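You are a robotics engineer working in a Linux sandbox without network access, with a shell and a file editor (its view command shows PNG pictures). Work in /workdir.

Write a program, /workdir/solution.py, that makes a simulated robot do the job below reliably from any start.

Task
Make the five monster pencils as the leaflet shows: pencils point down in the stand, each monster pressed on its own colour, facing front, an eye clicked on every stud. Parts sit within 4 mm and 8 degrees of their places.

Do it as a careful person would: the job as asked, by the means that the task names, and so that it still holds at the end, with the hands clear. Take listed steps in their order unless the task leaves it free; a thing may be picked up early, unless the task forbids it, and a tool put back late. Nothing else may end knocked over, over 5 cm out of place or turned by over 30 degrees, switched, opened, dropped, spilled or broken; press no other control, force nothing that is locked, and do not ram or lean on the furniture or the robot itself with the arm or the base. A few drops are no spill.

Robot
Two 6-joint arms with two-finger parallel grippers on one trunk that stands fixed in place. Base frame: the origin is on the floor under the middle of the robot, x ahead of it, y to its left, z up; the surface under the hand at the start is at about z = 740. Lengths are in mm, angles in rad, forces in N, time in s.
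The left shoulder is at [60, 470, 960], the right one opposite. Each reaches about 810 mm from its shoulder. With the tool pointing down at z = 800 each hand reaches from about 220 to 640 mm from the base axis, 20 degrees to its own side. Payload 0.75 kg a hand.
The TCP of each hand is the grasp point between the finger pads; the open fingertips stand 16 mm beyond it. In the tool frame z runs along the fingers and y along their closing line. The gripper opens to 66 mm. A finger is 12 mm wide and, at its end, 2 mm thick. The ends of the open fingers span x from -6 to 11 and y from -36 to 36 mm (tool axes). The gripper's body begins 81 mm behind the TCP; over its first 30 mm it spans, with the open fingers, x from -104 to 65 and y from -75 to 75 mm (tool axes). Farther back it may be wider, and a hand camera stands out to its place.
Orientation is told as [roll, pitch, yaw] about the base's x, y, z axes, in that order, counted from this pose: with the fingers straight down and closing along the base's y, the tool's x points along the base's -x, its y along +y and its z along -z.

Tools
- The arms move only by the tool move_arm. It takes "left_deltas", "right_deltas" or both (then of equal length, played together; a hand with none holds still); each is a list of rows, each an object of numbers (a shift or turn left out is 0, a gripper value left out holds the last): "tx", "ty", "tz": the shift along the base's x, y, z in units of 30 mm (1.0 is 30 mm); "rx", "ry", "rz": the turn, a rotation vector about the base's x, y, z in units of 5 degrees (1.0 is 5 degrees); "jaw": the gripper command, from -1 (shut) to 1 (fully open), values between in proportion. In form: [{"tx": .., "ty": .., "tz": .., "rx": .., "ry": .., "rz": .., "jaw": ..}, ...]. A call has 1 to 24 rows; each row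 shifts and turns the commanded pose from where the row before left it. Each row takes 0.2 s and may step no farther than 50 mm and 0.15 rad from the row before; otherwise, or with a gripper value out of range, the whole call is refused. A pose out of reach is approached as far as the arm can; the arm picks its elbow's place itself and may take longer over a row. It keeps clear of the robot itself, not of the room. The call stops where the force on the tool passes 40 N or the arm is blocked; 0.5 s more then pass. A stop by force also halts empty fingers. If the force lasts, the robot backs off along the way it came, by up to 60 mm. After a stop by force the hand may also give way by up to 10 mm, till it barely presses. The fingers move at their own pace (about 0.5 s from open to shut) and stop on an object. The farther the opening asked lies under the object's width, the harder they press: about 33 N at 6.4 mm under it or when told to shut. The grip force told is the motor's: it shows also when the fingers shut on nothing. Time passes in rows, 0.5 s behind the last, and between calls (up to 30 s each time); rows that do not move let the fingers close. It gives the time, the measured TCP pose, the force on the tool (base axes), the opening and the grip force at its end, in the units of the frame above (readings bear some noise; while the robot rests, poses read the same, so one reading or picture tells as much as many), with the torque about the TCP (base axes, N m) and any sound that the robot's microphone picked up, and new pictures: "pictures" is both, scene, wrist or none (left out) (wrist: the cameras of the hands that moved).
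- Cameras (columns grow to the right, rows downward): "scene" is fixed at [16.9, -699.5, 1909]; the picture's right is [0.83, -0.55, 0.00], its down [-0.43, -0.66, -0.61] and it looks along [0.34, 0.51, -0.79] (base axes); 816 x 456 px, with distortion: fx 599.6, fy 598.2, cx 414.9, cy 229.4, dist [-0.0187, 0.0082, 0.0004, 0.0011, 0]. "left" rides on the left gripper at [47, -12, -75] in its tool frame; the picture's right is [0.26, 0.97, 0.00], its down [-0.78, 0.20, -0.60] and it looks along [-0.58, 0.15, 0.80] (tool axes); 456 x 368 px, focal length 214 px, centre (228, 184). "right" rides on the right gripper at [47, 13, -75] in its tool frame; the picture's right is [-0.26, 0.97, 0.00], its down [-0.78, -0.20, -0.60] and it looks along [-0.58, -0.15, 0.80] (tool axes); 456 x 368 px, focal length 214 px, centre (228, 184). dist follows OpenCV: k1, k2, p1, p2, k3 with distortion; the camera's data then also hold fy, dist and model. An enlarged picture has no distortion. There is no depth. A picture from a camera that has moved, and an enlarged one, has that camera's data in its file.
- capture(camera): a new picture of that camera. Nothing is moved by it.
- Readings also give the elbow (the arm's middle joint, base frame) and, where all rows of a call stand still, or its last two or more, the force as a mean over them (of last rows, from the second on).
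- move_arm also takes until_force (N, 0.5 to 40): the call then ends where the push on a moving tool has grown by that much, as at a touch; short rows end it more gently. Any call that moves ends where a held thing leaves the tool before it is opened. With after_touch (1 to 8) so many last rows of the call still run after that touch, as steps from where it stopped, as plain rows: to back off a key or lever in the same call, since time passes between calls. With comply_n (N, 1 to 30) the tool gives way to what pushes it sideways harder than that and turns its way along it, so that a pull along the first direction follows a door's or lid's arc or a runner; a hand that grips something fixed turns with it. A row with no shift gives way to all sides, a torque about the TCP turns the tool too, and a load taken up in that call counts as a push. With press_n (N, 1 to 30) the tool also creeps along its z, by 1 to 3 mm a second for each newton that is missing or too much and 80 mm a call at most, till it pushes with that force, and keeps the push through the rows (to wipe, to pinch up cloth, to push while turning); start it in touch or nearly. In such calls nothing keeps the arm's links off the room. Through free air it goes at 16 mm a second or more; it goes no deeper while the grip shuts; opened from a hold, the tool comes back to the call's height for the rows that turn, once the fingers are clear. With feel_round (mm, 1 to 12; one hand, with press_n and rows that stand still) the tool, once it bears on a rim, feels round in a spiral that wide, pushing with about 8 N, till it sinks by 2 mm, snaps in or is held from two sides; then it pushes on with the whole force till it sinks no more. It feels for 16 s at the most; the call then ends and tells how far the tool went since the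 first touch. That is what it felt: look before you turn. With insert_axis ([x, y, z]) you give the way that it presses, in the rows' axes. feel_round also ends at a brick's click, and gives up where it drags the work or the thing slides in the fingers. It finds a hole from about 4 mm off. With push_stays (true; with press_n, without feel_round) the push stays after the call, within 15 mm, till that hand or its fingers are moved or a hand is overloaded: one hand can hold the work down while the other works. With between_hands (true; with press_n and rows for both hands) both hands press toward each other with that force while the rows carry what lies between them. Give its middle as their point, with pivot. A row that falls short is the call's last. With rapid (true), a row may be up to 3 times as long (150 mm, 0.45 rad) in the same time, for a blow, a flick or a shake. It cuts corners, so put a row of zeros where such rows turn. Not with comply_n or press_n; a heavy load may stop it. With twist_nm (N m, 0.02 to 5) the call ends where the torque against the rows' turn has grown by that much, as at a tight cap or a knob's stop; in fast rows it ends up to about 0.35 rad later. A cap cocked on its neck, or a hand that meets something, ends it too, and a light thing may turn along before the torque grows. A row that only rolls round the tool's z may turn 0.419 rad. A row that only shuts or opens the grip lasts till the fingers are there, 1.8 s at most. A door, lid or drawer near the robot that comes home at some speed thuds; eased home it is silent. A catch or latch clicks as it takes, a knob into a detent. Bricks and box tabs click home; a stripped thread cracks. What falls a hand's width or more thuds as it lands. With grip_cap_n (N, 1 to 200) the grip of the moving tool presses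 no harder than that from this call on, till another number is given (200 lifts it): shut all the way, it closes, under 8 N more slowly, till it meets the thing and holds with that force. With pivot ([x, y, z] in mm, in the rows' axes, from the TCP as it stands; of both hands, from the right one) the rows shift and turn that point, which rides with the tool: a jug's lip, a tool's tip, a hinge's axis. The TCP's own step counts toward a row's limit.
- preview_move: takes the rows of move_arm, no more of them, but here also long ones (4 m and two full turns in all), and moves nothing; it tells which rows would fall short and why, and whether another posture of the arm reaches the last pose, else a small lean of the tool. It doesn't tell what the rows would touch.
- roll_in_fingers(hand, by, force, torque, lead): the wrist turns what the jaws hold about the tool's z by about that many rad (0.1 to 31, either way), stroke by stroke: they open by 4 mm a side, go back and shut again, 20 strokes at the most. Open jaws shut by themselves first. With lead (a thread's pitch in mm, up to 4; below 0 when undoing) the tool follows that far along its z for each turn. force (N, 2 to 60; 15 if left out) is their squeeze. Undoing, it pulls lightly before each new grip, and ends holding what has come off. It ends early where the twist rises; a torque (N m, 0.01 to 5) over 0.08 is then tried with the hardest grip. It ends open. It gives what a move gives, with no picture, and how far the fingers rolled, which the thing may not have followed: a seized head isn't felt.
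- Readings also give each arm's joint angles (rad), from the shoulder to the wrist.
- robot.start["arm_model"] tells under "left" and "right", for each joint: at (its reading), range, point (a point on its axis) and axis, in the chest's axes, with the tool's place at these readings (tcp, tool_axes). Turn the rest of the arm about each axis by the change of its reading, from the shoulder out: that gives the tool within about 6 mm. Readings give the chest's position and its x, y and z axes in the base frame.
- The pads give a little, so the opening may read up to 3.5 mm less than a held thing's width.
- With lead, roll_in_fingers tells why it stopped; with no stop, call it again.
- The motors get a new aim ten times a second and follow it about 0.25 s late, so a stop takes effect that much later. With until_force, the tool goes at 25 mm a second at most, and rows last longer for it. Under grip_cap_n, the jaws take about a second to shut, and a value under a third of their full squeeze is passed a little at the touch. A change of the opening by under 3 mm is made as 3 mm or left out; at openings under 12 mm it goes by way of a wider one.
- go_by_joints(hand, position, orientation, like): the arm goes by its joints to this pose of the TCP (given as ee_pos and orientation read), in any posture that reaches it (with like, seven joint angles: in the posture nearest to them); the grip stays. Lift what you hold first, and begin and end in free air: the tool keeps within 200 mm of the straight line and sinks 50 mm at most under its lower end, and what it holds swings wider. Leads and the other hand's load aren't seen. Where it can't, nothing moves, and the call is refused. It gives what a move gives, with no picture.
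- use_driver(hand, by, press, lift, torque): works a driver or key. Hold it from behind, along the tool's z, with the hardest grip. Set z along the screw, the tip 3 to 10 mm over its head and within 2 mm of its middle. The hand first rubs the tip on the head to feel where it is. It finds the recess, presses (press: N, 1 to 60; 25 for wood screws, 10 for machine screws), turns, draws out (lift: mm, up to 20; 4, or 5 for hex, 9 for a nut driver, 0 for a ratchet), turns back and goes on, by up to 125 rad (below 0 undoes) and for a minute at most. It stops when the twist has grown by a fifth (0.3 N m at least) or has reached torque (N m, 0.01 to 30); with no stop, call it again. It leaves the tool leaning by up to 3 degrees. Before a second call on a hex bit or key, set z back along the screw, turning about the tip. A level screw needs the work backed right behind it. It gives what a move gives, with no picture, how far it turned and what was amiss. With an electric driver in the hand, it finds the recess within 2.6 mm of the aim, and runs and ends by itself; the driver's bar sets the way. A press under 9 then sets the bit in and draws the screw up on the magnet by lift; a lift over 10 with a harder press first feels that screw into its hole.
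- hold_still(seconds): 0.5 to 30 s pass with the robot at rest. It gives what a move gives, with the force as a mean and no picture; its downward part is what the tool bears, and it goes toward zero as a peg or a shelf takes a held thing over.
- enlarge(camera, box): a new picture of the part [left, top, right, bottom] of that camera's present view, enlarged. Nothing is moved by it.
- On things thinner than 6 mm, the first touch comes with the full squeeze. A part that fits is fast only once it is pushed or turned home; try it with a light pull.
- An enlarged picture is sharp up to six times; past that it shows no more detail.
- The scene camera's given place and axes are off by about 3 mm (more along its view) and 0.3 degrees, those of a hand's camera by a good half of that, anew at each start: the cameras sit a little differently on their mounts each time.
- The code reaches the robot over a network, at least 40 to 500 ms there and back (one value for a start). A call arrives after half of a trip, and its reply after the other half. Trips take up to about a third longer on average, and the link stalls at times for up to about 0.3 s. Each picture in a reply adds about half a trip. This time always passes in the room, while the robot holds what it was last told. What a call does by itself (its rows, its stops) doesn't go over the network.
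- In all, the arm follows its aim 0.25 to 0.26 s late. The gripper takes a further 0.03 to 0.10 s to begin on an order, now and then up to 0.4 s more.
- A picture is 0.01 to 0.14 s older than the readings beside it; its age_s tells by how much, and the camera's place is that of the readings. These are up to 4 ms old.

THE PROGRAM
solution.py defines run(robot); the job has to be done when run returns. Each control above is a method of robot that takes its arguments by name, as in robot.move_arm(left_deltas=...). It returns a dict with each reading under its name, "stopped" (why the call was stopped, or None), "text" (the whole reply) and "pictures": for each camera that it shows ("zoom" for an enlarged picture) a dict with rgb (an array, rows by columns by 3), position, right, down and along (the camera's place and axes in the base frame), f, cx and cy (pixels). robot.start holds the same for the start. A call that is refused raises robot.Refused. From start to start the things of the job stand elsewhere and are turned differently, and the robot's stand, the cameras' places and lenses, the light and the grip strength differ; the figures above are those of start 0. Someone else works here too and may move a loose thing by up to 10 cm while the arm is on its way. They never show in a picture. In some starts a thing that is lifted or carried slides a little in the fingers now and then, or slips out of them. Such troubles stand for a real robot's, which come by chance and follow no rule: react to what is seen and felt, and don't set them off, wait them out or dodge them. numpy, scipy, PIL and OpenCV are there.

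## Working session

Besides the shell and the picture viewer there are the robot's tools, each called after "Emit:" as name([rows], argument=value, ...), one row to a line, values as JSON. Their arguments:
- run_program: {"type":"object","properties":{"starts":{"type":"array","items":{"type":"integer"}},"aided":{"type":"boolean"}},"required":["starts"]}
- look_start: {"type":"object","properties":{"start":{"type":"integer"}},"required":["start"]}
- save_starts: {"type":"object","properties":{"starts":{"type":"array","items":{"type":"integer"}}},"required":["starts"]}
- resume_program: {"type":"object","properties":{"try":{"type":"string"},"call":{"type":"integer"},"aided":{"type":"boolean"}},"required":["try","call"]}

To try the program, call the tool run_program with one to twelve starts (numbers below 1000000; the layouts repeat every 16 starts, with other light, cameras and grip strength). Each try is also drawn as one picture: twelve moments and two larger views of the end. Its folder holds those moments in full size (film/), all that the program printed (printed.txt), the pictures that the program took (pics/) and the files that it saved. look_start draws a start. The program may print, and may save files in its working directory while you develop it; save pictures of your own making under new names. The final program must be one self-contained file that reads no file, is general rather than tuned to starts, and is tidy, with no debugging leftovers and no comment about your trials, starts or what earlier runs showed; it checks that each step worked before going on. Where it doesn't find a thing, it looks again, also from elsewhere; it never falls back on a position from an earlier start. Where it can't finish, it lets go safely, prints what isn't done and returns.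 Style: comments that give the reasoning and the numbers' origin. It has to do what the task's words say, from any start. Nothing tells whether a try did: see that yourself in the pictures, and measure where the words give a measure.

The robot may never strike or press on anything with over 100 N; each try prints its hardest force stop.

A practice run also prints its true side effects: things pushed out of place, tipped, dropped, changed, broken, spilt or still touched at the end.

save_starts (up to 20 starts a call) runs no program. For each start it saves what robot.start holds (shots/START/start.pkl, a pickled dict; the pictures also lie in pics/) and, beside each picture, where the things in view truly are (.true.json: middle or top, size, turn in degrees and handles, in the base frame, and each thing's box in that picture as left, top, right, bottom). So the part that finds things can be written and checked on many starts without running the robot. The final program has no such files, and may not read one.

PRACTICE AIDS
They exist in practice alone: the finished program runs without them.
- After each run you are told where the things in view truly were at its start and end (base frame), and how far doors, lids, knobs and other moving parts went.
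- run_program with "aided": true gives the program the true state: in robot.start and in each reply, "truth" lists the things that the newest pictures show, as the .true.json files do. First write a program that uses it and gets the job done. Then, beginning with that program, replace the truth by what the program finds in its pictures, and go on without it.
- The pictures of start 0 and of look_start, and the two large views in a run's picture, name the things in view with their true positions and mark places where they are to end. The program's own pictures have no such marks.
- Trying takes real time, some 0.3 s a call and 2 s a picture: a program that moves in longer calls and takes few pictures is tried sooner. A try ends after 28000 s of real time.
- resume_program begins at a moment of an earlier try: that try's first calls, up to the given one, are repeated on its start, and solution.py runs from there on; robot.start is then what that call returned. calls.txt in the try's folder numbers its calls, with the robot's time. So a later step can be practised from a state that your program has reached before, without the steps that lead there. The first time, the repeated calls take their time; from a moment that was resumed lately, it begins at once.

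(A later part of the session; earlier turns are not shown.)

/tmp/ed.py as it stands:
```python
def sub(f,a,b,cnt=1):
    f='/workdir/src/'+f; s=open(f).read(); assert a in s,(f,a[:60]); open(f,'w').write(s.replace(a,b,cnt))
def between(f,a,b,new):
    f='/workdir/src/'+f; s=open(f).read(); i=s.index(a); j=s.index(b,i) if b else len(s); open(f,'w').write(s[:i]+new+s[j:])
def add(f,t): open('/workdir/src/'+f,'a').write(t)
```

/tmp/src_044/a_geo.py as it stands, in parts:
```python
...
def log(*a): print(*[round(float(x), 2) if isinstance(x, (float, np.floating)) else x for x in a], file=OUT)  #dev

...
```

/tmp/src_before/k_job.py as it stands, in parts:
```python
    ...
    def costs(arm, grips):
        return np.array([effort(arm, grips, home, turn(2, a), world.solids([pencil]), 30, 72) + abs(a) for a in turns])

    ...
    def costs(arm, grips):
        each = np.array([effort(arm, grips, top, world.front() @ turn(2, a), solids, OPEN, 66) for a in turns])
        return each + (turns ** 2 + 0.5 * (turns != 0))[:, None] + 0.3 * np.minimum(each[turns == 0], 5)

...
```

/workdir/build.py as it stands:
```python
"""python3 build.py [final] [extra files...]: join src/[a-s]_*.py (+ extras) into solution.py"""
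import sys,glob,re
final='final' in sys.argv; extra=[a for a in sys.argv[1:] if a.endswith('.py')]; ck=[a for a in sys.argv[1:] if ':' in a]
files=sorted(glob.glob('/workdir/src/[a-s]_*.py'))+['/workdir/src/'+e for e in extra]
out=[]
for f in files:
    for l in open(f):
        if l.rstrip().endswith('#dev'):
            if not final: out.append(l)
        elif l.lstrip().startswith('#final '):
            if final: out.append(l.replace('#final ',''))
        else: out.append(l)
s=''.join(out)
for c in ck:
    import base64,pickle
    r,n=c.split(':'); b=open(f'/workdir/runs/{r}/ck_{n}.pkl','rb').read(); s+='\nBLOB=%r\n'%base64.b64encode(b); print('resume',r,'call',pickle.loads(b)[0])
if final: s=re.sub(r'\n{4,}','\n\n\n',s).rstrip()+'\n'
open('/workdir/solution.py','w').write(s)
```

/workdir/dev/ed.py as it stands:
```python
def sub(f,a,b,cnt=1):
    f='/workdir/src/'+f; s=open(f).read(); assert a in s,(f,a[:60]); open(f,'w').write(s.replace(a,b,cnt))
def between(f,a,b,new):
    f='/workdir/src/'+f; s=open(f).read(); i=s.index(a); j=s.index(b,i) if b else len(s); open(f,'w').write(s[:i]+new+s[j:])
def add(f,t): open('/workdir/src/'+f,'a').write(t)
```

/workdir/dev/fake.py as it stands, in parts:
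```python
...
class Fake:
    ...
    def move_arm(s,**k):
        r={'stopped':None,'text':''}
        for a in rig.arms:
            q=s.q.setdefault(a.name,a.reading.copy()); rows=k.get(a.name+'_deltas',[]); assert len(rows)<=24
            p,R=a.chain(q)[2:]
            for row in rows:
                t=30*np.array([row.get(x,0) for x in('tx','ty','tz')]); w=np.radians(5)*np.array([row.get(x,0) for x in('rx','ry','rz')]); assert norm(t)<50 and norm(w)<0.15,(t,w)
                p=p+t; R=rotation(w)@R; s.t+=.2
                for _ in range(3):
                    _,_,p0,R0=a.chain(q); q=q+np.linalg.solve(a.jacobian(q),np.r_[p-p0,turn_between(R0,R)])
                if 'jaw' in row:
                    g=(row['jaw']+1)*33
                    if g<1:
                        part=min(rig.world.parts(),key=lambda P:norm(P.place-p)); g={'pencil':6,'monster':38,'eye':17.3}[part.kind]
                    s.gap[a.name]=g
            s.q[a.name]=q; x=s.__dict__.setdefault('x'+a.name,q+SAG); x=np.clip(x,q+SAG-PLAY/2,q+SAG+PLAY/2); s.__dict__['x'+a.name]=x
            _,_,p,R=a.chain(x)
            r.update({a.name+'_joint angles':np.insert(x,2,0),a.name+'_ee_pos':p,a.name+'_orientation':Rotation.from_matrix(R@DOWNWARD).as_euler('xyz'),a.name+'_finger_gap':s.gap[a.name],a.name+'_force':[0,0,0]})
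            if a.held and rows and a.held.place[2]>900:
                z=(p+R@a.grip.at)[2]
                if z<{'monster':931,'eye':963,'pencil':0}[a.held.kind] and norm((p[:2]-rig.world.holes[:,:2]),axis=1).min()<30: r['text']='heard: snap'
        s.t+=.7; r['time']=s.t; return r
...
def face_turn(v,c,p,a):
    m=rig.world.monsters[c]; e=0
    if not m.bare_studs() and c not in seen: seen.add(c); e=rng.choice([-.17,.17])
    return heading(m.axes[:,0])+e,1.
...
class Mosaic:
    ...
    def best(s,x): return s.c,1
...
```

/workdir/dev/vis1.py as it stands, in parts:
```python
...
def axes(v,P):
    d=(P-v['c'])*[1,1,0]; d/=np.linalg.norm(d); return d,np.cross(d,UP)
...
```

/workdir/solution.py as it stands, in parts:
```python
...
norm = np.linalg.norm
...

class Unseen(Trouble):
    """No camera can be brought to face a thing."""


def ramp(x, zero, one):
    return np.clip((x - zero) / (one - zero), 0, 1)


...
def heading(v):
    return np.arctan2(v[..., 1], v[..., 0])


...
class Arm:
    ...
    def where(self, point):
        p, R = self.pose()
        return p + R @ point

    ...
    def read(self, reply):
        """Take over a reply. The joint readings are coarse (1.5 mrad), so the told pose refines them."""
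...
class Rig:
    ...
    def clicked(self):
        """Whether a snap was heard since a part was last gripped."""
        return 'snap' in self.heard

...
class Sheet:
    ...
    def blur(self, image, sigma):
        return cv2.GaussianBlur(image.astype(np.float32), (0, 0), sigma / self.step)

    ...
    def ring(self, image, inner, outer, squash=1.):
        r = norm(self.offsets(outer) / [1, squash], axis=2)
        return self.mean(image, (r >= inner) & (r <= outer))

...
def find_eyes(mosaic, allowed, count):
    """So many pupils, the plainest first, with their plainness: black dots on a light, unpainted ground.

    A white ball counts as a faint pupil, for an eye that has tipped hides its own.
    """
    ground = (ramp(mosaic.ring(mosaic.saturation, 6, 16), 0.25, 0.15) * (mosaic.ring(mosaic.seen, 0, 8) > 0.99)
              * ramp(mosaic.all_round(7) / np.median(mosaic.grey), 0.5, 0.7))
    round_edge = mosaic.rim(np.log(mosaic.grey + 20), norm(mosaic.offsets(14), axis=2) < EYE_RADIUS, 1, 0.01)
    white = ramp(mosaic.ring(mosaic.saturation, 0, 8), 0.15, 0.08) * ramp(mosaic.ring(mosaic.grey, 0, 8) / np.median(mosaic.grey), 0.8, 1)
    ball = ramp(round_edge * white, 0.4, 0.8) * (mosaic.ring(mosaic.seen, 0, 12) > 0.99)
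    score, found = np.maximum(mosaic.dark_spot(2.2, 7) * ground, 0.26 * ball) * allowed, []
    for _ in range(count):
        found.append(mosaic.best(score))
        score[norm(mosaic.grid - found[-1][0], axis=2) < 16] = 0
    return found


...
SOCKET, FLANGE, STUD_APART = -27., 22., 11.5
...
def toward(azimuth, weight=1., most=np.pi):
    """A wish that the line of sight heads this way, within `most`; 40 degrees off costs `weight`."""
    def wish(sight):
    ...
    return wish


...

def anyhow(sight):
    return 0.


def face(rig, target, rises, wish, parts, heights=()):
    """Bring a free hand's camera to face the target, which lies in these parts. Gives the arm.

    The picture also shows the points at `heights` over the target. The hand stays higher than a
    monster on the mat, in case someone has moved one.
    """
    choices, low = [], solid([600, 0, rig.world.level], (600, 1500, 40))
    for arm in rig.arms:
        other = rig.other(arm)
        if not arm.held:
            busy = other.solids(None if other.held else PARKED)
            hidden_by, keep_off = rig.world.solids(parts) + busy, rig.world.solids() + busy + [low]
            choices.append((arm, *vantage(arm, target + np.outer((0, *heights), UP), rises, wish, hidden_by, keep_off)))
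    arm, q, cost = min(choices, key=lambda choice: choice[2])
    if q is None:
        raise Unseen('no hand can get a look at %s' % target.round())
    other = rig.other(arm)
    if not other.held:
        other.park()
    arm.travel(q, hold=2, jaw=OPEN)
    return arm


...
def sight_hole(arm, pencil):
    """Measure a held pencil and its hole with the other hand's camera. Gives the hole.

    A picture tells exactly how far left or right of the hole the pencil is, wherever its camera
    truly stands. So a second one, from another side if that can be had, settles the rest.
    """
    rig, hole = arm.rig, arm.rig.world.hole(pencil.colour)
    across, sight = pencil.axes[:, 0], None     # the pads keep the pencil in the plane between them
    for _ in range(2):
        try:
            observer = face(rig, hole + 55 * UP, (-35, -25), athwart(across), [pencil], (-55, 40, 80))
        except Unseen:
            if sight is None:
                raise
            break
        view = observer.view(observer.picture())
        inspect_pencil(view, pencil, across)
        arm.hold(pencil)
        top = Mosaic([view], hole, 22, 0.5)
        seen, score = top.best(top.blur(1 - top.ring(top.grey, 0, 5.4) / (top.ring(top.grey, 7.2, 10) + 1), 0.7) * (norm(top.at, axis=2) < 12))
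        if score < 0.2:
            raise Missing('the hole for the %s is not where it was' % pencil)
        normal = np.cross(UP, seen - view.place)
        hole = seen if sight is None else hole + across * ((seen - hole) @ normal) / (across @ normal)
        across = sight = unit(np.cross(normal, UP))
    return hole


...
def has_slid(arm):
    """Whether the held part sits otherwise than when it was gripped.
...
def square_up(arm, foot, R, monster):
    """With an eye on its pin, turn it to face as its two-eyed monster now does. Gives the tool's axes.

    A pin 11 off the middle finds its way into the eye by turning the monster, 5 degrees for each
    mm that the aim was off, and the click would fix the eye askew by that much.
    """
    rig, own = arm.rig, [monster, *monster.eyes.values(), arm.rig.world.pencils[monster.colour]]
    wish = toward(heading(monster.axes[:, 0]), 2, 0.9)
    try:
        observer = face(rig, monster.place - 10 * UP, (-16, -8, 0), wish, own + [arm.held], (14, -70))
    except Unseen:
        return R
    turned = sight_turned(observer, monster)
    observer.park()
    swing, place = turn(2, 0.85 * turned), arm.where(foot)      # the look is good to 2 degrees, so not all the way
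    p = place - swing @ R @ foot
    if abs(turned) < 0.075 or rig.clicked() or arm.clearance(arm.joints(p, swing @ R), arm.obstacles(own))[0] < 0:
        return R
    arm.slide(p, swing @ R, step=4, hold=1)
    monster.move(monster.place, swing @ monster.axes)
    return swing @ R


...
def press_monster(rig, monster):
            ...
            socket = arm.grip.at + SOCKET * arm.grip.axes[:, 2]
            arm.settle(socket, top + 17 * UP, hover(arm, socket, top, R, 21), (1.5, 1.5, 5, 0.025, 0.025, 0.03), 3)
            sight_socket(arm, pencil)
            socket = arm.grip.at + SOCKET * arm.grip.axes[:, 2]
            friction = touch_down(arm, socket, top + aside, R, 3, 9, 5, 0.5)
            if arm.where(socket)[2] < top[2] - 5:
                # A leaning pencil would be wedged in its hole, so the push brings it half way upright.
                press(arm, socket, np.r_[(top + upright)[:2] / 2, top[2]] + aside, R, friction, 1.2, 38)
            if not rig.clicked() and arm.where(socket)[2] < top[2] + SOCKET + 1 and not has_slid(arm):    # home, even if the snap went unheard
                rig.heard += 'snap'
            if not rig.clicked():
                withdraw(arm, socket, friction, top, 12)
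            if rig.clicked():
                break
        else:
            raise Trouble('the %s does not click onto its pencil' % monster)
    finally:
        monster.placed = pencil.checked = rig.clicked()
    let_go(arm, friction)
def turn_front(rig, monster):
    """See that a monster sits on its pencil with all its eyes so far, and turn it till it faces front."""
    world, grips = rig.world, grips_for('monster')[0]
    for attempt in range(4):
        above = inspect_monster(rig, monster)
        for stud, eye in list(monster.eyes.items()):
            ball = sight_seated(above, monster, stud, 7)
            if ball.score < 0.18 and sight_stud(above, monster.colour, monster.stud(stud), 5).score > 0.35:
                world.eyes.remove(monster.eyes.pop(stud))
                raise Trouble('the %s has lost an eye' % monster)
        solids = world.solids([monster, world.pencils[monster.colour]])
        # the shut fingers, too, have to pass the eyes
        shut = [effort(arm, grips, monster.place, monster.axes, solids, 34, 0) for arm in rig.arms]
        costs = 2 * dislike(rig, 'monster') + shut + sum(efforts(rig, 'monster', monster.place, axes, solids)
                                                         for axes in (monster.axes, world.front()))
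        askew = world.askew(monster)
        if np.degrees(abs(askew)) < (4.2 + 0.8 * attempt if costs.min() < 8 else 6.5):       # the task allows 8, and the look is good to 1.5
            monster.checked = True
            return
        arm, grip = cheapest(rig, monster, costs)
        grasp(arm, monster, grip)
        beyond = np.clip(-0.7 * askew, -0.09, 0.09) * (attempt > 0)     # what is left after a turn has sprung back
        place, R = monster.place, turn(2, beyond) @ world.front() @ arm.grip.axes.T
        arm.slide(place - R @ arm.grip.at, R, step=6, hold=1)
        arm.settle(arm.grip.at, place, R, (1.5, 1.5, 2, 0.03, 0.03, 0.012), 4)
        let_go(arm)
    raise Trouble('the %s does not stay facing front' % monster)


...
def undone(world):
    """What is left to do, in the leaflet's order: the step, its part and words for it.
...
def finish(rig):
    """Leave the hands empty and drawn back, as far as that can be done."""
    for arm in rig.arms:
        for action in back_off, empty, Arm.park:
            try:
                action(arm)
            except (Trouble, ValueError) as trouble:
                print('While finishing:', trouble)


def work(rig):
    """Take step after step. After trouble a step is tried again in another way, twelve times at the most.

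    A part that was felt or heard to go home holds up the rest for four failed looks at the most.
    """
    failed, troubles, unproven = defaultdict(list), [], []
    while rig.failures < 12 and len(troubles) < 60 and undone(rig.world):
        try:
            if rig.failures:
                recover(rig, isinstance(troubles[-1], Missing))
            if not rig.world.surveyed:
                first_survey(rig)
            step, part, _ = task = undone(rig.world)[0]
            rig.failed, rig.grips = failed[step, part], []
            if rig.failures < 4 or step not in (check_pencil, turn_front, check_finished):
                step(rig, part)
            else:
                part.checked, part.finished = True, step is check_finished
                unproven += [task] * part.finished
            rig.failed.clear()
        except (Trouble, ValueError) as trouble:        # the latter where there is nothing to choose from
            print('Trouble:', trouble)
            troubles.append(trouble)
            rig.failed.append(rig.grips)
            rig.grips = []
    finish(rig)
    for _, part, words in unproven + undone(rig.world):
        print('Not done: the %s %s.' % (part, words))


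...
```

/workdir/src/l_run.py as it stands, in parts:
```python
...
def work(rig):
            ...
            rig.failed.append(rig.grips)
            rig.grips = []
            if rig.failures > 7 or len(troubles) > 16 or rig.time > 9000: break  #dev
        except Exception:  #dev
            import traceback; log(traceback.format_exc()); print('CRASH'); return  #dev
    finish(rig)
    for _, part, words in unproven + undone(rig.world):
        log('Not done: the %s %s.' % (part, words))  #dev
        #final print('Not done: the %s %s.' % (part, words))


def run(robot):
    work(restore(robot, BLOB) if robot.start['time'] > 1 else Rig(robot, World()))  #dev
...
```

```bash
cd /workdir && cat src/f_close.py src/g_world.py src/h_plan.py src/i_survey.py | grep -v '#dev$' | cut -c1-170 | head -330
```

```text
# ---------------------------------------------------------------- finding things in close-ups

# A monster's own axes: x from its face to its back, z up, the origin 27 over its socket's mouth.
# An eye's are alike, with the origin in the middle of the ball.
SOCKET, FLANGE, STUD_APART = -27., 22., 11.5
EYE_RADIUS = 9.5
TWO_EYED = 'purple', 'orange', 'red'
DARK_MOUTHED = 'green', 'orange'


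def studs_of(colour):
    """Middles of the flanges' tops, in the monster's axes."""
    return np.array([[0, y, FLANGE] for y in ((STUD_APART, -STUD_APART) if colour in TWO_EYED else (0,))])


def pale(patch):
    """White plastic or yarn: hardly coloured, and not much darker than the brightest round it."""
    bright = np.percentile(patch.grey, 97)
    return ramp(patch.blur(patch.saturation, 0.2), 0.42, 0.22) * ramp(patch.grey, 0.2 * bright, 0.4 * bright)


def grooves(patch):
    """The shade without an eye's fine grooves, how deep those are, and how free of dye each point is."""
    shade = np.log(patch.grey + 20)
    filled = cv2.morphologyEx(shade, cv2.MORPH_CLOSE, np.ones((5, 5)))
    return filled, patch.blur(filled - patch.blur(shade, 0.1), 0.3), ramp(patch.blur(patch.saturation, 0.3), 0.4, 0.2)


def ball_score(patch):
    """An eye's ball: white, ribbed where the mat is smooth, and with a round edge."""
    filled, ribs, undyed = grooves(patch)
    ribs = ribs * undyed
    ribs = np.clip(ribs / (np.percentile(ribs, 100 - 8 * min(1, 2000 / patch.step ** 2 / ribs.size)) + 1e-3), 0, 1)
    white, disc = ramp(filled - np.percentile(filled, 97), -0.7, -0.2) * undyed, patch.disc(EYE_RADIUS + 0.3)
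    ribbed = patch.contrast(ribs, disc, 2.2) + patch.mean(ribs, disc) - patch.ring(ribs, 11, 14)
    return (patch.rim(filled, patch.disc(EYE_RADIUS), 0.3, 0.03) + ribbed / 2) * patch.mean(white, disc) ** 2


def pupil_score(patch):
    """A pupil: a black bead, 6 across, with no black round it."""
    bright = np.percentile(patch.grey, 90)
    return patch.contrast(ramp(patch.grey, 0.42 * bright, 0.25 * bright) * patch.open, patch.disc(3), 1.5)


def seated_score(patch, monster):
    """An eye on its stud. It may be in the hand's shade or before the white leaflet, so its pupil counts too."""
    filled, ribs, undyed = grooves(patch)
    white = undyed * ramp(filled - np.log(np.percentile(patch.grey, 90) + 20), -1.2, -0.8)
    ribs, disc = ramp(ribs, 0.01, 0.06) * white, patch.disc(EYE_RADIUS + 0.3)
    with_collar = disc | patch.outline(13, cylinder(6, -EYE_HEIGHT - 2.3, 0))
    ball = patch.contrast(white, with_collar, 2) + patch.contrast(ribs, disc, 2.2) + patch.mean(ribs, disc)
    pupil = patch.blur(cv2.dilate(np.maximum(pupil_score(patch), 0), np.ones((13, 13))), 1)       # it may look a little aside
    return np.maximum(ball, 0) * patch.mean(white, disc) ** 2 * (0.3 + patch.seen_from(pupil, monster.axes @ PUPIL))


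def stud_score(patch, colour):
    """The middle of a stud's flange, 12 across under a pin 5 high, by its white against the yarn."""
    yarn, stud = patch.tint(colour), patch.outline(11, cylinder(6, -2.3, 0), cylinder(2.2, 0, 5))
    return patch.contrast(pale(patch) * (1 - yarn) - yarn, stud, 2) / 2


def sight_ball(view, guess, reach):
    patch = Patch(view, guess, reach + 14)
    return patch.peak(ball_score(patch), reach)


def sight_stud(view, colour, guess, reach):
    patch = Patch(view, guess, reach + 14)
    return patch.peak(stud_score(patch, colour), reach)


def sight_crown(view, monster, guess, reach, turns=np.radians(np.arange(-12, 13, 4))):
    """The middle between a monster's studs, by these or by the eyes on them; and which turn fits."""
    patch, studs = Patch(view, guess, reach + 30), studs_of(monster.colour) * [1, 1, 0]
    scores = [seated_score(patch, monster) if k in monster.eyes else stud_score(patch, monster.colour)
              for k in range(len(studs))]
    roots = np.sqrt(np.maximum(scores, 0))      # so that two faint studs count more than one plain one
    studs[list(monster.eyes), 2] = EYE_HEIGHT
    # The guess may be 8 too near or too far, which is 6 per cent of the distance.
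    found = [(patch.peak(np.mean([patch.seen_from(root, turn(2, angle) @ monster.axes @ stud * scale)
                                  for root, stud in zip(roots, studs)], 0) ** 2, reach), angle)
             for angle, scale in (itertools.product(turns, (0.94, 1, 1.06)) if len(studs) > 1 else [(0., 1)])]
    return max(found, key=lambda f: f[0].score)


def sight_pupil(view, guess, reach):
    patch = Patch(view, guess, reach + 6)
    return patch.peak(pupil_score(patch), reach)


def sight_seated(view, monster, stud, reach):
    patch = Patch(view, monster.eyes[stud].place, reach + 18)
    return patch.peak(seated_score(patch, monster), reach)


def sight_top(view, colour, guess, reach):
    """A standing pencil's blunt end: the lead, 2 across, in even, bare wood, with the painted shaft under it."""
    patch = Patch(view, guess, reach + 12)
    patch.grey = patch.rgb[..., 0] - 0.4 * np.minimum(patch.rgb[..., 2], patch.rgb[..., 0])     # a glinting lead is dark in this
    squash = abs(patch.sight[2])
    end, paint = patch.outline(12, cylinder(3.8, 0, 0)), patch.hued(colour) * ramp(patch.saturation, 0.1, 0.3)
    shaft = patch.mean(paint, patch.outline(12, cylinder(2.8, -14, 0)) > end)       # sunlight may bleach it
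    mean, square, saturation = (patch.ring(image, 1.6, 3, squash) for image in (patch.grey, patch.grey ** 2, patch.saturation))
    wood = np.interp(saturation, [0.04, 0.12, 0.55, 0.68], [0, 1, 1, 0])
    even = ramp(np.sqrt(np.abs(square - mean ** 2)) / (mean + 3), 0.25, 0.08)
    return patch.peak(patch.dark_spot(1, 2.2, squash) * wood * even * (0.9 + 0.6 * shaft), reach)


def sight_shaft(view, colour, guess, reach):
    """The middle of a standing pencil, 7.5 thick, at the height of the guess."""
    patch = Patch(view, guess, reach + 10)
    across, along = np.abs(np.moveaxis(patch.offsets(8), -1, 0))
    paint = patch.tint(colour)
    score = patch.mean(paint, (across < 3.7) & (along < 6)) - patch.mean(paint, (across > 3.7) & (across < 6) & (along < 6))
    return patch.peak(score * (np.abs(patch.at[..., 1]) < 0.1), reach)


def sight_foot(view, monster):
    """The middle of a held monster's flat underside, seen level: its outline is alike on both sides."""
    patch = Patch(view, monster.place + (SOCKET + 12) * UP, 32)
    yarn = patch.blur(patch.tint(monster.colour, 1.5), 1) > 0.7      # without its hair; the stand tinges it from below
    middle = len(yarn) // 2

    def extent(lines):
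        return np.logical_and.accumulate(lines, 1).sum(1) * patch.step

    under = np.median(extent(yarn.T[middle - 40:middle + 41, middle::-1]))
    band = yarn[np.abs(patch.at[:, 0, 1] + under - 7) < 4.5]      # the fingers end 15 over the underside
    right, left = extent(band[:, middle:]), extent(band[:, middle::-1])
    # Seen at a slant, the nearer end of an oval (half axes 19 and 13, or 19 and 17) looks larger.
    wide = monster.axes[:, 1]
    nearer = (190 if monster.colour in TWO_EYED else 70) * (wide @ patch.sight) * (wide @ patch.directions[0])
    across = np.median(right - left) / 2 + nearer / norm(patch.centre - view.place)
    whole = (right + left > 22) & (right + left < 50) & (np.abs(right - left - 2 * across) < 3.5)
    return Sighting(view.place, patch.centre + np.array([across, -under]) @ patch.directions, whole.mean() * (3 < under < 21))


def sight_body(view, colour, guess):
    """A monster's middle by its outline, however it lies; the patch, and in it the plastic within that outline."""
    patch = Patch(view, guess, 64, 0.5)
    tint = patch.tint(colour)
    rough = patch.peak(patch.ring(tint, 0, 22) - patch.ring(tint, 34, 46), 36)
    yarn = (patch.blur(tint, 1) > 0.6) & (norm(patch.grid - rough.point, axis=2) < 35)
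    outline = np.zeros(yarn.shape, np.uint8)
    if yarn.any():
        cv2.fillConvexPoly(outline, cv2.convexHull(cv2.findNonZero(yarn.astype(np.uint8))), 1)
        rough = rough._replace(point=patch.grid[outline > 0].mean(0))
    plastic = cv2.morphologyEx(pale(patch) * (1 - tint) * outline, cv2.MORPH_OPEN, np.ones((6, 6)))     # without the mouth
    return rough, patch, plastic


def face_turn(view, colour, place, axes):
    """The turn about its own z that puts a monster's mouth where it shows, and the mouth's plainness."""
    patch = Patch(view, place, 34)
    depth, bulge = (15.7, 0.004) if colour in TWO_EYED else (20.2, 0.02)      # of the face, before the middle
    y, z = np.meshgrid(np.arange(-13.5, 14, 0.5), np.arange(-6.5, 7, 0.5))
    if colour in DARK_MOUTHED:      # a smile of black thread, 15 wide, with less colour than the yarn round it
        chroma = patch.value * patch.saturation
        thread = ramp(patch.blur(chroma, 0.3) / (patch.blur(chroma, 2.5) + 3), 0.85, 0.35)
        mouth, rest = (np.abs(y) < 7.5) & (np.abs(z + 2 - 0.075 * y * y) < 0.7), 1
    else:                           # a white zigzag
        yarn = np.median(patch.value[(patch.tint(colour) > 0.5) | (norm(patch.at, axis=2) < 3)])
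        thread = patch.blur(ramp(patch.saturation, 0.42, 0.22) * ramp(patch.value, 0.6 * yarn, 0.9 * yarn), 0.5)
        mouth, rest = (np.abs(y) < 8.5) & (np.abs(z) < 3), 2
    body, found = patch.blur(patch.hued(colour), 1), [(0., 0.)]
    for angle, height in itertools.product(np.radians(np.arange(-180, 180, 2)), np.arange(-15, -5, 0.5)):
        turned = axes @ turn(2, angle)
        if turned[:, 0] @ patch.sight > 0.55:
            skin = place + np.stack([bulge * y * y - depth, y, z + height], -1) @ turned.T
            seen, around = (patch.shown_at(image, skin) for image in (thread, body))
            found.append(((seen[mouth].mean() - rest * seen[~mouth].mean()) * around[~mouth].mean(), angle))
    scores, angles = np.array(found).T
    off = wrap(angles - angles[scores.argmax()])
    weight = np.maximum(scores - 0.8 * scores.max(), 0) * (np.abs(off) < 0.3) + 1e-12
    return angles[scores.argmax()] + weight @ off / weight.sum(), scores.max()


# ---------------------------------------------------------------- the things on the table

# Each kind as a rounded box in its own axes: half sizes and radius. A pencil's z runs from its
# point to its end.
BODIES = {'pencil': ((0, 0, 83.5), 4.), 'monster': ((4, 10, 9), 13.), 'eye': ((0, 0, 0), 9.5)}


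class Part:
    """A pencil, monster or eye, with its origin and axes as last known."""

    def __init__(self, kind, colour, place=np.zeros(3), axes=np.eye(3)):
        self.kind, self.colour, self.place, self.axes = kind, colour, place, axes
        self.known = False      # it has had a close look since it was last moved
        self.placed, self.doubt = False, 0.
        self.checked = False    # it has been seen in its place
        self.eyes, self.finished = {}, False    # of a monster: its eyes by their studs, and seen so

    def __str__(self):
        return '%s %s' % (self.colour, self.kind)

    def move(self, place, axes):
        """Note a new pose; the eyes on a monster go along."""
        self.place, self.axes = place, axes
        for stud, eye in self.eyes.items():
            eye.move(self.stud(stud) + EYE_HEIGHT * axes[:, 2], axes)

    def fallen(self):
        return self.kind != 'pencil' and self.axes[2, 2] < 0.7

    def stud(self, index):
        return self.place + self.axes @ studs_of(self.colour)[index]

    def bare_studs(self):
        return [k for k in range(len(studs_of(self.colour))) if k not in self.eyes]

    def solid(self):
        return solid(self.place, *BODIES[self.kind], self.axes)

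    def balls(self):
        """Balls that fill it, in its own axes."""
        half, radius = BODIES[self.kind]
        centres = np.transpose(combinations(*(np.linspace(-h, h, int(np.ceil(h / radius)) + 1) for h in half)))
        return np.c_[centres, np.full(len(centres), radius)]


def lying(way):
    """Axes of a lying pencil; its x, which is ahead once it stands, points down."""
    return np.stack([-UP, np.cross(way, -UP), way], 1)


class World:
    """What is known of the table. Until it is surveyed, all up to 80 over it counts as solid."""

    def __init__(self):
        self.surveyed, self.level, self.holes = False, MAT, None
        self.pencils, self.monsters = ({c: Part(kind, c) for c in COLOURS} for kind in ('pencil', 'monster'))
        self.eyes, self.fixtures, self.pegs = [], [], {}
        self.blanks = []        # where an eye seemed to be and none was
        self.plain_pupil = 0.   # how plainly an upright eye shows from above, in this light

    def parts(self):
        return [*self.pencils.values(), *self.monsters.values(), *self.eyes]

    def hole(self, colour):
        return self.holes[list(COLOURS).index(colour)]

    def pencil_top(self, colour):
        """Where an upright pencil ends; that is also the origin of the monster on it."""
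        return self.hole(colour) + (PENCIL_LENGTH - HOLE_DEPTH) * UP

    def front(self):
        """The stand's axes: x from its front to its back."""
        return turn(2, heading(self.holes[0] - self.holes[-1]) - np.pi / 2)

    def askew(self, monster):
        return wrap(heading(monster.axes[:, 0]) - heading(self.front()[:, 0]))

    def solids(self, without=()):
        """The mat, the robot's own plate (up to x 215 and z 833), the stand, and then all else."""
        mat = solid([600, 0, self.level - 500], (600, 1500, 500))
        plate = solid([-285, 0, 333], (500, 1500, 500), 4)
        if self.holes is None:
            return [mat, plate, solid([600, 0, MAT], (400, 1500, 80))]
        stand = solid(self.holes.mean(0) - STAND_HEIGHT / 2 * UP, (*STAND_HALF, STAND_HEIGHT / 2), 0, self.front())
        return [mat, plate, stand] + self.fixtures + [part.solid() for part in self.parts() if part not in without]


# ---------------------------------------------------------------- choosing poses

LIFT = 50.      # a monster's peg is 28 deep in it


def near(solids, point, within):
    return [s for s in solids if distance(point, [s]) < within]


def vantage(arm, points, rises, wish, hidden_by, keep_off):
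    """Joint angles for a look at the first of the points that shows them all, and their cost.

    The line of sight rises by one of `rises` (degrees); `wish` puts a cost on its direction. It
    lies in the plane between the open fingers, 10 to 50 degrees off the tool's axis, which may
    be spun round it. It has to pass `hidden_by`, and the arm has to keep off `keep_off`.
    """
    side, rise, far, off, spin = combinations(np.arange(36), rises, (135, 170, 220, 290, 380),
                                              (10, 30, 50), np.arange(-120, 121, 30.))
    frame = turn(2, np.radians(10 * side)) @ turn(1, -np.radians(rise))
    sight, R = frame[:, :, 0], frame @ turn(0, np.radians(spin)) @ tool(0, 90 - off)
    camera = points[0] - far[:, None] * sight
    p = camera - R @ arm.mount[0]
    q = arm.joints(p, R)
    cost = (arm.strain(q) + 0.12 * np.nan_to_num(np.abs(q - arm.q).sum(1)) + (far - 135) / 90
            + 0.1 * (np.abs(spin) / 90 + np.abs(off - 30) / 20) + wish(sight) + arm.rig.whim(12)[side // 3])
    order = np.flatnonzero(np.isfinite(cost))
    for point in points:
        cost[order] += 4 * ramp(arm.outlook(((point - p[order])[:, None] @ R[order])[:, 0]), 25, 0) ** 2
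    order = order[np.argsort(cost[order])]
    line = points[0] + np.linspace(0.06, 1, 30)[:, None, None] * (camera[order] - points[0])
    order = order[distance(line, near(hidden_by, points[0], 380)).min(0) > 5]
    for first in range(0, len(order), 80):
        some = order[first:first + 80]
        some = some[arm.clearance(q[some], keep_off, OPEN) > 16]
        if len(some):
            return q[some[0]], cost[some[0]]
    return None, np.inf


def grips_for(kind):
    """The ways to hold a kind of part, a cost for each, and the opening to come at it with.

    The pads' middle is at x 2.5, and the fingers end at z 16.
    """
    if kind == 'pencil':        # 10 behind its middle, which is between the rack's rails
        tilt, depth = combinations((70, 80, 90, 60), (8, 13, 15))
        R, cost = tool(0, tilt), np.abs(tilt - 70) / 40 + (depth - 8) / 5
        at = np.c_[np.full(len(R), 2.5), 0 * depth, depth] - 10 * R[:, 2]
        return Grip(at, np.swapaxes(R, 1, 2)), cost, 26.
    if kind == 'monster':       # across its width or its depth, as square as may be
        face, askew, tilt = combinations((0, 90, -90, 180), np.arange(-24, 25, 6.), (28, 34, 40, 46, 52, 60))
        R = tool(face + askew, tilt)
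        cost = (askew / 24) ** 2 + 0.2 * (face % 180 > 0) + ((tilt - 38) / 20) ** 2
        return Grip(np.tile([2.5, 0, 6], (len(R), 1)), np.swapaxes(R, 1, 2)), cost, 60.
    # An eye: a pad had better miss the pupil, 3 in radius. Past a roll of 105 the camera can't see
    # under the eye. The fingers reach as far past its middle as keeps their lowest corner 2.8 over its foot.
    azimuth, tilt, roll = combinations(np.arange(-180, 180, 10.), np.arange(12, 53, 8.), np.arange(-105, 106, 15.))
    R = tool(azimuth, tilt, roll)
    past = (EYE_HEIGHT - 2.8 - np.abs(R[:, 2, :2]) @ [6, 16.5]) / -R[:, 2, 2]
    pupil = np.abs(R[:, :, 1] @ PUPIL)
    cost = 0.3 * (roll / 90) ** 2 + 0.4 * ramp(pupil, 5.5, 7) ** 2 + 6 * (pupil > 7.1) + 0.3 * ramp(past, 5, 3)
    at, fit = np.c_[np.full(len(R), 2.5), 0 * past, 16 - np.minimum(past, 5.5)], (past > 3.2) & (pupil < 8.3)
    return Grip(at[fit], np.swapaxes(R[fit], 1, 2)), cost[fit], 28.


def effort(arm, grips, place, axes, solids, gap, rise=LIFT):
```

```bash
cd /workdir && cat src/f_close.py src/g_world.py src/h_plan.py src/i_survey.py | grep -v '#dev$' | cut -c1-170 | tail -n +331
```

```text
    """For each grip, the cost of holding a part at a pose and `rise` over it; infinite if it can't be.

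    A nearly straight elbow and a turned forearm both make fine moves and pushes go astray.
    Fingertips may come close to the mat; from other things the hand should keep 8.
    """
    p, R = grips.pose(place, axes)
    q, above = arm.joints(p, R), arm.joints(p + rise * UP, R)
    elbow = np.minimum(q[..., 2], above[..., 2])
    awkward = 2.5 * ramp(elbow, 1.2, 0.75) ** 2 + 0.3 * (np.abs(q[..., 3]) + np.abs(q - above).sum(-1))
    cost = np.where(elbow > 0.75, arm.strain(q) + arm.strain(above) + awkward, np.inf)
    reached = np.isfinite(cost)
    room, over_mat = (arm.clearance(q[reached], some, gap) for some in (near(solids[1:], place, 250), solids[:1]))
    tight = 4 * ramp(room, 8, 0) ** 3 + ramp(over_mat, 3, -1) ** 2
    cost[reached] += np.where((room > 0.5) & (over_mat > -0.5), tight, np.inf)
    return cost


def efforts(rig, kind, place, axes, solids, rise=LIFT):
    """The effort for each arm and each grip of a kind of part."""
    grips, _, gap = grips_for(kind)
    return np.array([effort(arm, grips, place, axes, solids, gap, rise) for arm in rig.arms])


def dislike(rig, kind):
    """A cost for each arm and grip as such; it is higher for those like one that has failed at this step."""
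    grips, cost, _ = grips_for(kind)
    costs = np.array([cost, cost])
    for arm, grip in itertools.chain(*rig.failed):
        costs[rig.arms.index(arm)] += ramp(norm(turn_between(grip.axes, grips.axes), axis=1), 0.6, 0)
    return costs


def taking(rig, part):
    """The cost of taking a part where it is, for each arm and grip."""
    return dislike(rig, part.kind) + efforts(rig, part.kind, part.place, part.axes, rig.world.solids([part]))


def cheapest(rig, part, costs):
    """The arm and the grip with the least cost."""
    if not np.isfinite(costs.min()):
        raise Trouble('no hand can bring the %s to its place' % part)
    side, index = np.unravel_index(costs.argmin(), costs.shape)
    grip = grips_for(part.kind)[0].only(index)
    return rig.arms[side], grip


def stops(world, part):
    """Poses of a part at rest on the mat (upright, but a pencil lying) with room for a hand round it.

    The mat reaches 195 in front of the stand's middle.
    """
    x, y = combinations((-95, -120, -145, -165), np.arange(-160, 161, 40))
    spots = world.holes[2] + np.c_[x, y, 0 * x] @ world.front().T
    spots[:, 2] = world.level + {'pencil': 3.5, 'monster': -SOCKET, 'eye': EYE_HEIGHT}[part.kind]
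    others = world.solids([part])[1:] + [solid(blank, radius=15) for blank in world.blanks]
    balls = part.balls()
    room = distance(spots + 10 * UP, others)
    poses = [(spot, lying(axes[:, 0]) if part.kind == 'pencil' else axes)
             for spot in spots[room > min(45, room.max() - 8)] for axes in turn(2, np.radians(np.arange(-180, 180, 30)))]
    return [(place, axes) for place, axes in poses
            if (distance(place + balls[:, :3] @ axes.T, near(others, place, 110)) > balls[:, 3] + 12).all()]


class Plan(NamedTuple):
    """What it costs to bring a part to its place; what each arm and grip costs at first; its stop on the mat."""
    cost: float
    taking: np.ndarray
    stop: tuple


def choose(rig, part, placing):
    """The arm and grip to take a part with; and a pose on the mat, if it has to change grips there.

    `placing` is the cost of doing the job with each arm and grip. A change costs 1, and is
    looked for only where the best single grip is a bad one.
    """
    world, (grips, _, gap), again, first = rig.world, grips_for(part.kind), dislike(rig, part.kind), taking(rig, part)
    useful, solids = np.isfinite(np.minimum(first, placing)).any(0), world.solids([part])

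    def by_way_of(stop, solids):
        there = np.full(first.shape, np.inf)
        there[:, useful] = [effort(arm, grips.only(useful), *stop, solids, gap) for arm in rig.arms]
        return Plan(np.min(first + there) + np.min(again + there + placing) + 1, first + there, stop)

    at_once = first + placing + (np.inf if part.fallen() else 0)      # a fallen part is stood up first
    best = Plan(at_once.min(), at_once, None)
    if best.cost > 4:       # ranked on a bare table first, which is quicker
        for hope in sorted((by_way_of(stop, solids[:3]) for stop in stops(world, part)), key=lambda plan: plan.cost):
            if hope.cost < best.cost:
                best = min(best, by_way_of(hope.stop, solids), key=lambda plan: plan.cost)
    return *cheapest(rig, part, best.taking), best.stop


# ---------------------------------------------------------------- the survey

# Poses of the right hand (x, y, z, azimuth, tilt, roll); the left's are their mirror image, 100
# farther left, as the mat is. The first set looks down on the whole table. The second looks out
# from widely different postures, which the calibration needs.
OVERHEAD = [(x, y, 980, azimuth, -18, 0) for x, y, azimuth in (
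    (350, -400, 10), (350, -270, 10), (410, -205, -20), (330, -30, -20), (350, -75, 10), (290, -140, 40), (410, -205, 40))]
OUTWARD = [(370, -170, 930, 20, -10, 0), (330, -300, 1050, 35, 30, 0), (500, -300, 940, 55, 45, 0),
           (500, -80, 1000, 5, 45, 0), (420, 30, 920, -10, 55, 0), (370, -170, 910, 10, 65, 0),
           (450, -150, 1000, 20, 45, 70), (470, -170, 990, 20, 45, -70), (520, 70, 960, 35, 50, 0)]
TABLE = np.array([470., 65., 0.]), (250, 535)       # middle and half sizes of what the arms reach


def sweep(rig, poses):
    """Pictures with both hands, as (arm, reading, picture); from higher where things are in the way.

    Each further attempt looks from other places.
    """
    shift, shots = 35 * np.array([np.sin(3 * rig.failures), np.sin(4 * rig.failures), 0]), []
    for arm in rig.arms:
        rig.other(arm).park()
        for x, y, z, azimuth, tilt, roll in poses:
            places = shift + [x, y * arm.side + 50 * (1 - arm.side), z] + np.outer([0, 30, 60, 90], UP)
            q = arm.joints(places, tool(azimuth * arm.side, tilt, roll * arm.side))
            q = q[arm.clearance(q, arm.obstacles()) > 25]
            if len(q):
                arm.travel(q[0], hold=1, jaw=OPEN)
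                picture = arm.picture()
                shots.append((arm, arm.reading, picture))
    return shots


def views_of(shots):
    return [arm.view(picture, reading) for arm, reading, picture in shots]


def white_balance(arm, views):
    """The gains that make the mat grey. Under the hand it is the bluer half; wood is the other."""
    mat = Mosaic(views, np.array([440., 100 - 200 * arm.side, MAT]), (120, 200), 8)
    pixels = mat.rgb[mat.seen & (mat.value < 250)] + 1
    blue = pixels[:, 2] / pixels[:, 0]
    return 1 / np.median((pixels / pixels.mean(1, keepdims=True))[blue > np.median(blue)], 0)


def over_table(world, views, height, step):
    return Mosaic(views, TABLE[0] + (world.level + height) * UP, TABLE[1], step)


def locate_stand(world, views):
    """Find the stand; what stands in it goes along. Once monsters hide its holes, it is taken to stay."""
    holes, score = find_holes(over_table(world, views, STAND_HEIGHT, 2))
    if score < 0.25 and not world.surveyed:
        raise Trouble('the stand is not to be seen')
    if score > 0.2:
        for part in *world.pencils.values(), *world.monsters.values():
            if part.placed:
                part.move(part.place + holes[list(COLOURS).index(part.colour)] - world.hole(part.colour), part.axes)
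        world.holes = holes


def locate_loose(world, views):
    """Find the parts on the table: in their rack, on their pegs or on the mat.

    A pencil that was let go in its hole but not yet seen there may have fallen, so it is looked for too.
    """
    sheets = [over_table(world, views, height, 2) for height in (PENCIL_HEIGHT, 4)]
    for pencil in (p for p in world.pencils.values() if not p.checked):
        place, way, score = max((find_pencil(sheet, pencil.colour) for sheet in sheets), key=lambda f: f[2])
        if score > 0.12:
            pencil.move(place, lying(way))
            pencil.placed = False
        elif not pencil.placed:
            raise Trouble('the %s is not to be seen' % pencil)
    sheet = over_table(world, views, PEG_HEIGHT + 5, 3)
    for monster in (m for m in world.monsters.values() if not m.placed):
        place, score = find_monster(sheet, monster.colour)
        if score < 0.4:
            raise Trouble('the %s is not to be seen' % monster)
        peg = world.pegs.setdefault(monster.colour, place - 5 * UP)
        monster.known, monster.doubt = False, float(norm(place - peg) > 15)
        monster.move(np.r_[place[:2], world.level - SOCKET if monster.doubt else peg[2]], monster.axes)
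    world.eyes = [eye for eye in world.eyes if eye.placed]
    sheet = over_table(world, views, EYE_HEIGHT + PUPIL[2], 1)
    allowed = 1. * (distance(sheet.grid, world.solids()[1:]) > 6)
    for blank in world.blanks:
        allowed[norm(sheet.grid - blank, axis=2) < 20] *= 0.6
    pupils = find_eyes(sheet, allowed, sum(len(studs_of(colour)) for colour in COLOURS) - len(world.eyes))
    world.plain_pupil = world.plain_pupil or pupils[0][1]
    for place, score in (pupil for pupil in pupils if pupil[1] > 0.09):
        world.eyes.append(Part('eye', 'white', place - PUPIL))
        world.eyes[-1].doubt = ramp(score / world.plain_pupil, 0.75, 0.4)


def first_survey(rig):
    """Calibrate, then find the stand, the fixtures and all parts."""
    world = rig.world = World()
    overhead = sweep(rig, OVERHEAD)
    shots = overhead + sweep(rig, OUTWARD)
    marks = calibrate(rig, shots)
    for arm in rig.arms:
        arm.balance = arm.balance * white_balance(arm, views_of(shot for shot in overhead if shot[0] is arm))
    views = views_of(shots)
    # The calibration leaves all heights off by a few mm alike: by as much as makes the pencils sharpest.
    rack, rises = over_table(world, views, PENCIL_HEIGHT, 2), np.arange(-8, 8.1, 0.5)
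    middle = np.median([find_pencil(rack, colour)[0] for colour in COLOURS], 0)
    world.level += rises[np.argmax([Mosaic(views, middle + (rise + 0.7) * UP, 90, 1).agreement() for rise in rises])]
    locate_stand(world, views)
    world.fixtures.append(find_leaflet(marks))
    locate_loose(world, views)
    for pencil in world.pencils.values():       # the rack's two rails
        world.fixtures += [solid(pencil.place + pencil.axes @ [11, 0, along], (8, 22, 7), 0, pencil.axes)
                           for along in (-42, 48)]
    world.fixtures += [solid(peg - 20 * UP, (0, 0, 20), 4) for peg in world.pegs.values()]
    world.surveyed = True


def survey_again(rig):
    views = views_of(sweep(rig, OVERHEAD))
    locate_stand(rig.world, views)
    locate_loose(rig.world, views)
```

```bash
cd /workdir && cat > /tmp/lint.py <<'E'
import ast,sys,re,builtins,collections
src=open('/workdir/solution.py').read(); tree=ast.parse(src)
loads=collections.Counter()
for n in ast.walk(tree):
    if isinstance(n,ast.Name) and isinstance(n.ctx,ast.Load): loads[n.id]+=1
    if isinstance(n,ast.Attribute) and isinstance(n.ctx,ast.Load): loads['.'+n.attr]+=1
top=set()
for n in tree.body:
    names=[]
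    if isinstance(n,(ast.FunctionDef,ast.ClassDef)): names=[n.name]
    elif isinstance(n,ast.Assign): names=[x.id for t in n.targets for x in ast.walk(t) if isinstance(x,ast.Name)]
    elif isinstance(n,(ast.Import,ast.ImportFrom)): names=[(a.asname or a.name).split('.')[0] for a in n.names]
    for x in names:
        if x in top: print('dup',x)
        top.add(x)
        if not loads[x]: print('unused top',x)
    if isinstance(n,ast.ClassDef):
        for m in n.body:
            if isinstance(m,ast.FunctionDef) and not m.name.startswith('__') and not loads['.'+m.name]: print('unused method',n.name,m.name)
for n in ast.walk(tree):
    if isinstance(n,ast.Attribute) and isinstance(n.ctx,ast.Store) and not loads['.'+n.attr]: print('unused attr',n.attr,n.lineno)
def check(f,outer):
    st={a.arg for a in f.args.args+f.args.kwonlyargs}|({f.args.vararg.arg} if f.args.vararg else set())|({f.args.kwarg.arg} if f.args.kwarg else set())
    args=set(st); ld=set()
    for n in ast.walk(f):
        if isinstance(n,ast.Name): (ld if isinstance(n.ctx,ast.Load) else st).add(n.id)
        if isinstance(n,ast.FunctionDef) and n is not f: st.add(n.name); st|={a.arg for a in n.args.args}
        if isinstance(n,ast.Lambda): st|={a.arg for a in n.args.args}
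        if isinstance(n,ast.ExceptHandler) and n.name: st.add(n.name)
    for x in st-ld-{'_','self'}: print('unused local',f.name,x)
    for x in ld-st-top-set(dir(builtins)): print('UNDEFINED',f.name,x)
for n in tree.body:
    for f in ([n] if isinstance(n,ast.FunctionDef) else [m for m in n.body if isinstance(m,ast.FunctionDef)] if isinstance(n,ast.ClassDef) else []): check(f,top)
for i,l in enumerate(src.split('\n'),1):
    if len(l)>130: print('long',i,len(l))
    if re.search(r'#dev|#final|log\(|truth|pickle|open\(|trial|start \d|earlier run',l) and 'np.log(' not in l: print('??',i,l[:100])
E
python3 /tmp/lint.py
```

```text
unused top run
unused local anyhow sight
unused local face cost
unused local turn_front eye
long 964 138
long 1658 132
long 1740 143
long 2110 143
long 2139 141
```

```bash
cd /workdir && python3 - <<'E'
exec(open('/workdir/dev/ed.py').read())
import glob
def anyf(a,b):
    fs=[f for f in glob.glob('/workdir/src/[a-s]_*.py') if a in open(f).read()]
    assert len(fs)==1,(a,fs)
    sub(fs[0].split('/')[-1],a,b)
anyf("""    white = ramp(mosaic.ring(mosaic.saturation, 0, 8), 0.15, 0.08) * ramp(mosaic.ring(mosaic.grey, 0, 8) / np.median(mosaic.grey), 0.8, 1)
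""","""    white = (ramp(mosaic.ring(mosaic.saturation, 0, 8), 0.15, 0.08)
             * ramp(mosaic.ring(mosaic.grey, 0, 8) / np.median(mosaic.grey), 0.8, 1))
""")
anyf("""        if np.degrees(abs(askew)) < (4.2 + 0.8 * attempt if costs.min() < 8 else 6.5):       # the task allows 8, and the look is good to 1.5
""","""        # The task allows 8 degrees, and the look is good to 1.5; a hard grip is not worth the last of that.
        if np.degrees(abs(askew)) < (4.2 + 0.8 * attempt if costs.min() < 8 else 6.5):
""")
anyf("""            if not rig.clicked() and arm.where(socket)[2] < top[2] + SOCKET + 1 and not has_slid(arm):    # home, even if the snap went unheard
                rig.heard += 'snap'
""","""            if not rig.clicked() and arm.where(socket)[2] < top[2] + SOCKET + 1 and not has_slid(arm):
                rig.heard += 'snap'     # so deep it is home, even if the snap went unheard
""")
anyf("""        seen, score = top.best(top.blur(1 - top.ring(top.grey, 0, 5.4) / (top.ring(top.grey, 7.2, 10) + 1), 0.7) * (norm(top.at, axis=2) < 12))
""","""        dark = 1 - top.ring(top.grey, 0, 5.4) / (top.ring(top.grey, 7.2, 10) + 1)
        seen, score = top.best(top.blur(dark, 0.7) * (norm(top.at, axis=2) < 12))
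""")
anyf("""    arm, q, cost = min(choices, key=lambda choice: choice[2])
    log('  face', arm.name, target, cost)  #dev
""","""    arm, q, _ = min(choices, key=lambda choice: choice[2])
    log('  face', arm.name, target, _)  #dev
""")
anyf("def anyhow(sight):\n","def anyhow(_):\n")
anyf("""        for stud, eye in list(monster.eyes.items()):
""","""        for stud in list(monster.eyes):
            eye = monster.eyes[stud]  #dev
""")
anyf('''class Unseen(Trouble):
    """No camera can be brought to face a thing."""
''','''class Unseen(Trouble):
    """No camera can be brought to face a thing."""


# Besides those: what numpy and OpenCV raise where a picture or a search holds nothing to go by.
SETBACKS = Trouble, ValueError, IndexError, cv2.error
''')
anyf("            except (Trouble, ValueError) as trouble:\n","            except SETBACKS as trouble:\n")
anyf("        except (Trouble, ValueError) as trouble:        # the latter where there is nothing to choose from\n","        except SETBACKS as trouble:\n")
anyf("""    rig, own = arm.rig, [monster, *monster.eyes.values(), arm.rig.world.pencils[monster.colour]]
    wish = toward(heading(monster.axes[:, 0]), 2, 0.9)
""","""    rig, wish = arm.rig, toward(heading(monster.axes[:, 0]), 2, 0.9)
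    own = [monster, *monster.eyes.values(), rig.world.pencils[monster.colour]]
""")
anyf("""        #final print('Not done: the %s %s.' % (part, words))
""","""        #final print('Not done: the %s %s.' % (part, words))
    if not unproven + undone(rig.world):
        print('The five monster pencils are made.')
""")
E
python3 build.py final && python3 /tmp/lint.py; sed -n 1660,1666p solution.py | cut -c1-140
sed -e "s/'eye':963/'eye':957/" -e "s/    if not m.bare_studs() and c not in seen: seen.add(c); e=rng.choice(\[-.17,.17\])/    if not m.bare_studs() and c not in seen: seen.add(c); e=rng.choice([-.17,.17])\n    if any(a.held for a in rig.arms): e=rng.choice([-.17,.17])/" dev/fake.py > dev/fake2.py; cat dev/off.py | head -12
```

```text
unused top run
long 1663 132
            patch = Patch(view, eye.place, 20)
            ribs, on_ball = patch.blur(grooves(patch)[1], 0.5), (norm(patch.at, axis=2) < 8.5) & (patch.grey < 248)
            smooth = (ramp(ribs, np.percentile(ribs[norm(patch.at, axis=2) < 8.5], 70) + 1e-3, 0) - 0.35) * on_ball
            for image, points in (patch.blur(np.maximum(pupil_score(patch), 0), 1.5), pupils), (patch.blur(smooth, 3) / 2, collars):
                scores += (patch.shown_at(image, eye.place + points) * (points @ patch.sight < 3))[0]   # unless behind the ball
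    if scores.max() < 0.15:
        raise Missing('the eye is not where it was')
"""offline: load a survey run and calibrate"""
import os,sys,pickle; os.environ['LOGF']='/dev/null'; exec(open('/workdir/solution.py').read()); OUT=sys.stdout
sys.path.insert(0,'/workdir/dev'); from u import grid
class FakeRobot:
    def __init__(s,n): s.start=pickle.load(open(f'/workdir/shots/{n%16}/start.pkl','rb'))
def survey_of(run):
    D=pickle.load(open(f'/workdir/runs/{run}/D.pkl','rb')); rig=Rig(FakeRobot(int(run.split('start')[1])),World()); shots=[]
    for name,reading,rgb,mount,lens,truth in D:
        arm=rig.arms[name=='right']; arm.mount=arm.told_mount=mount; arm.lens=lens; arm.reading=reading
        v=arm.view(dict(rgb=rgb,f=lens[0],cx=lens[1][0],cy=lens[1][1])); v.truth=truth; shots.append((arm,reading,v))
    return rig,shots
def mk(d):
```

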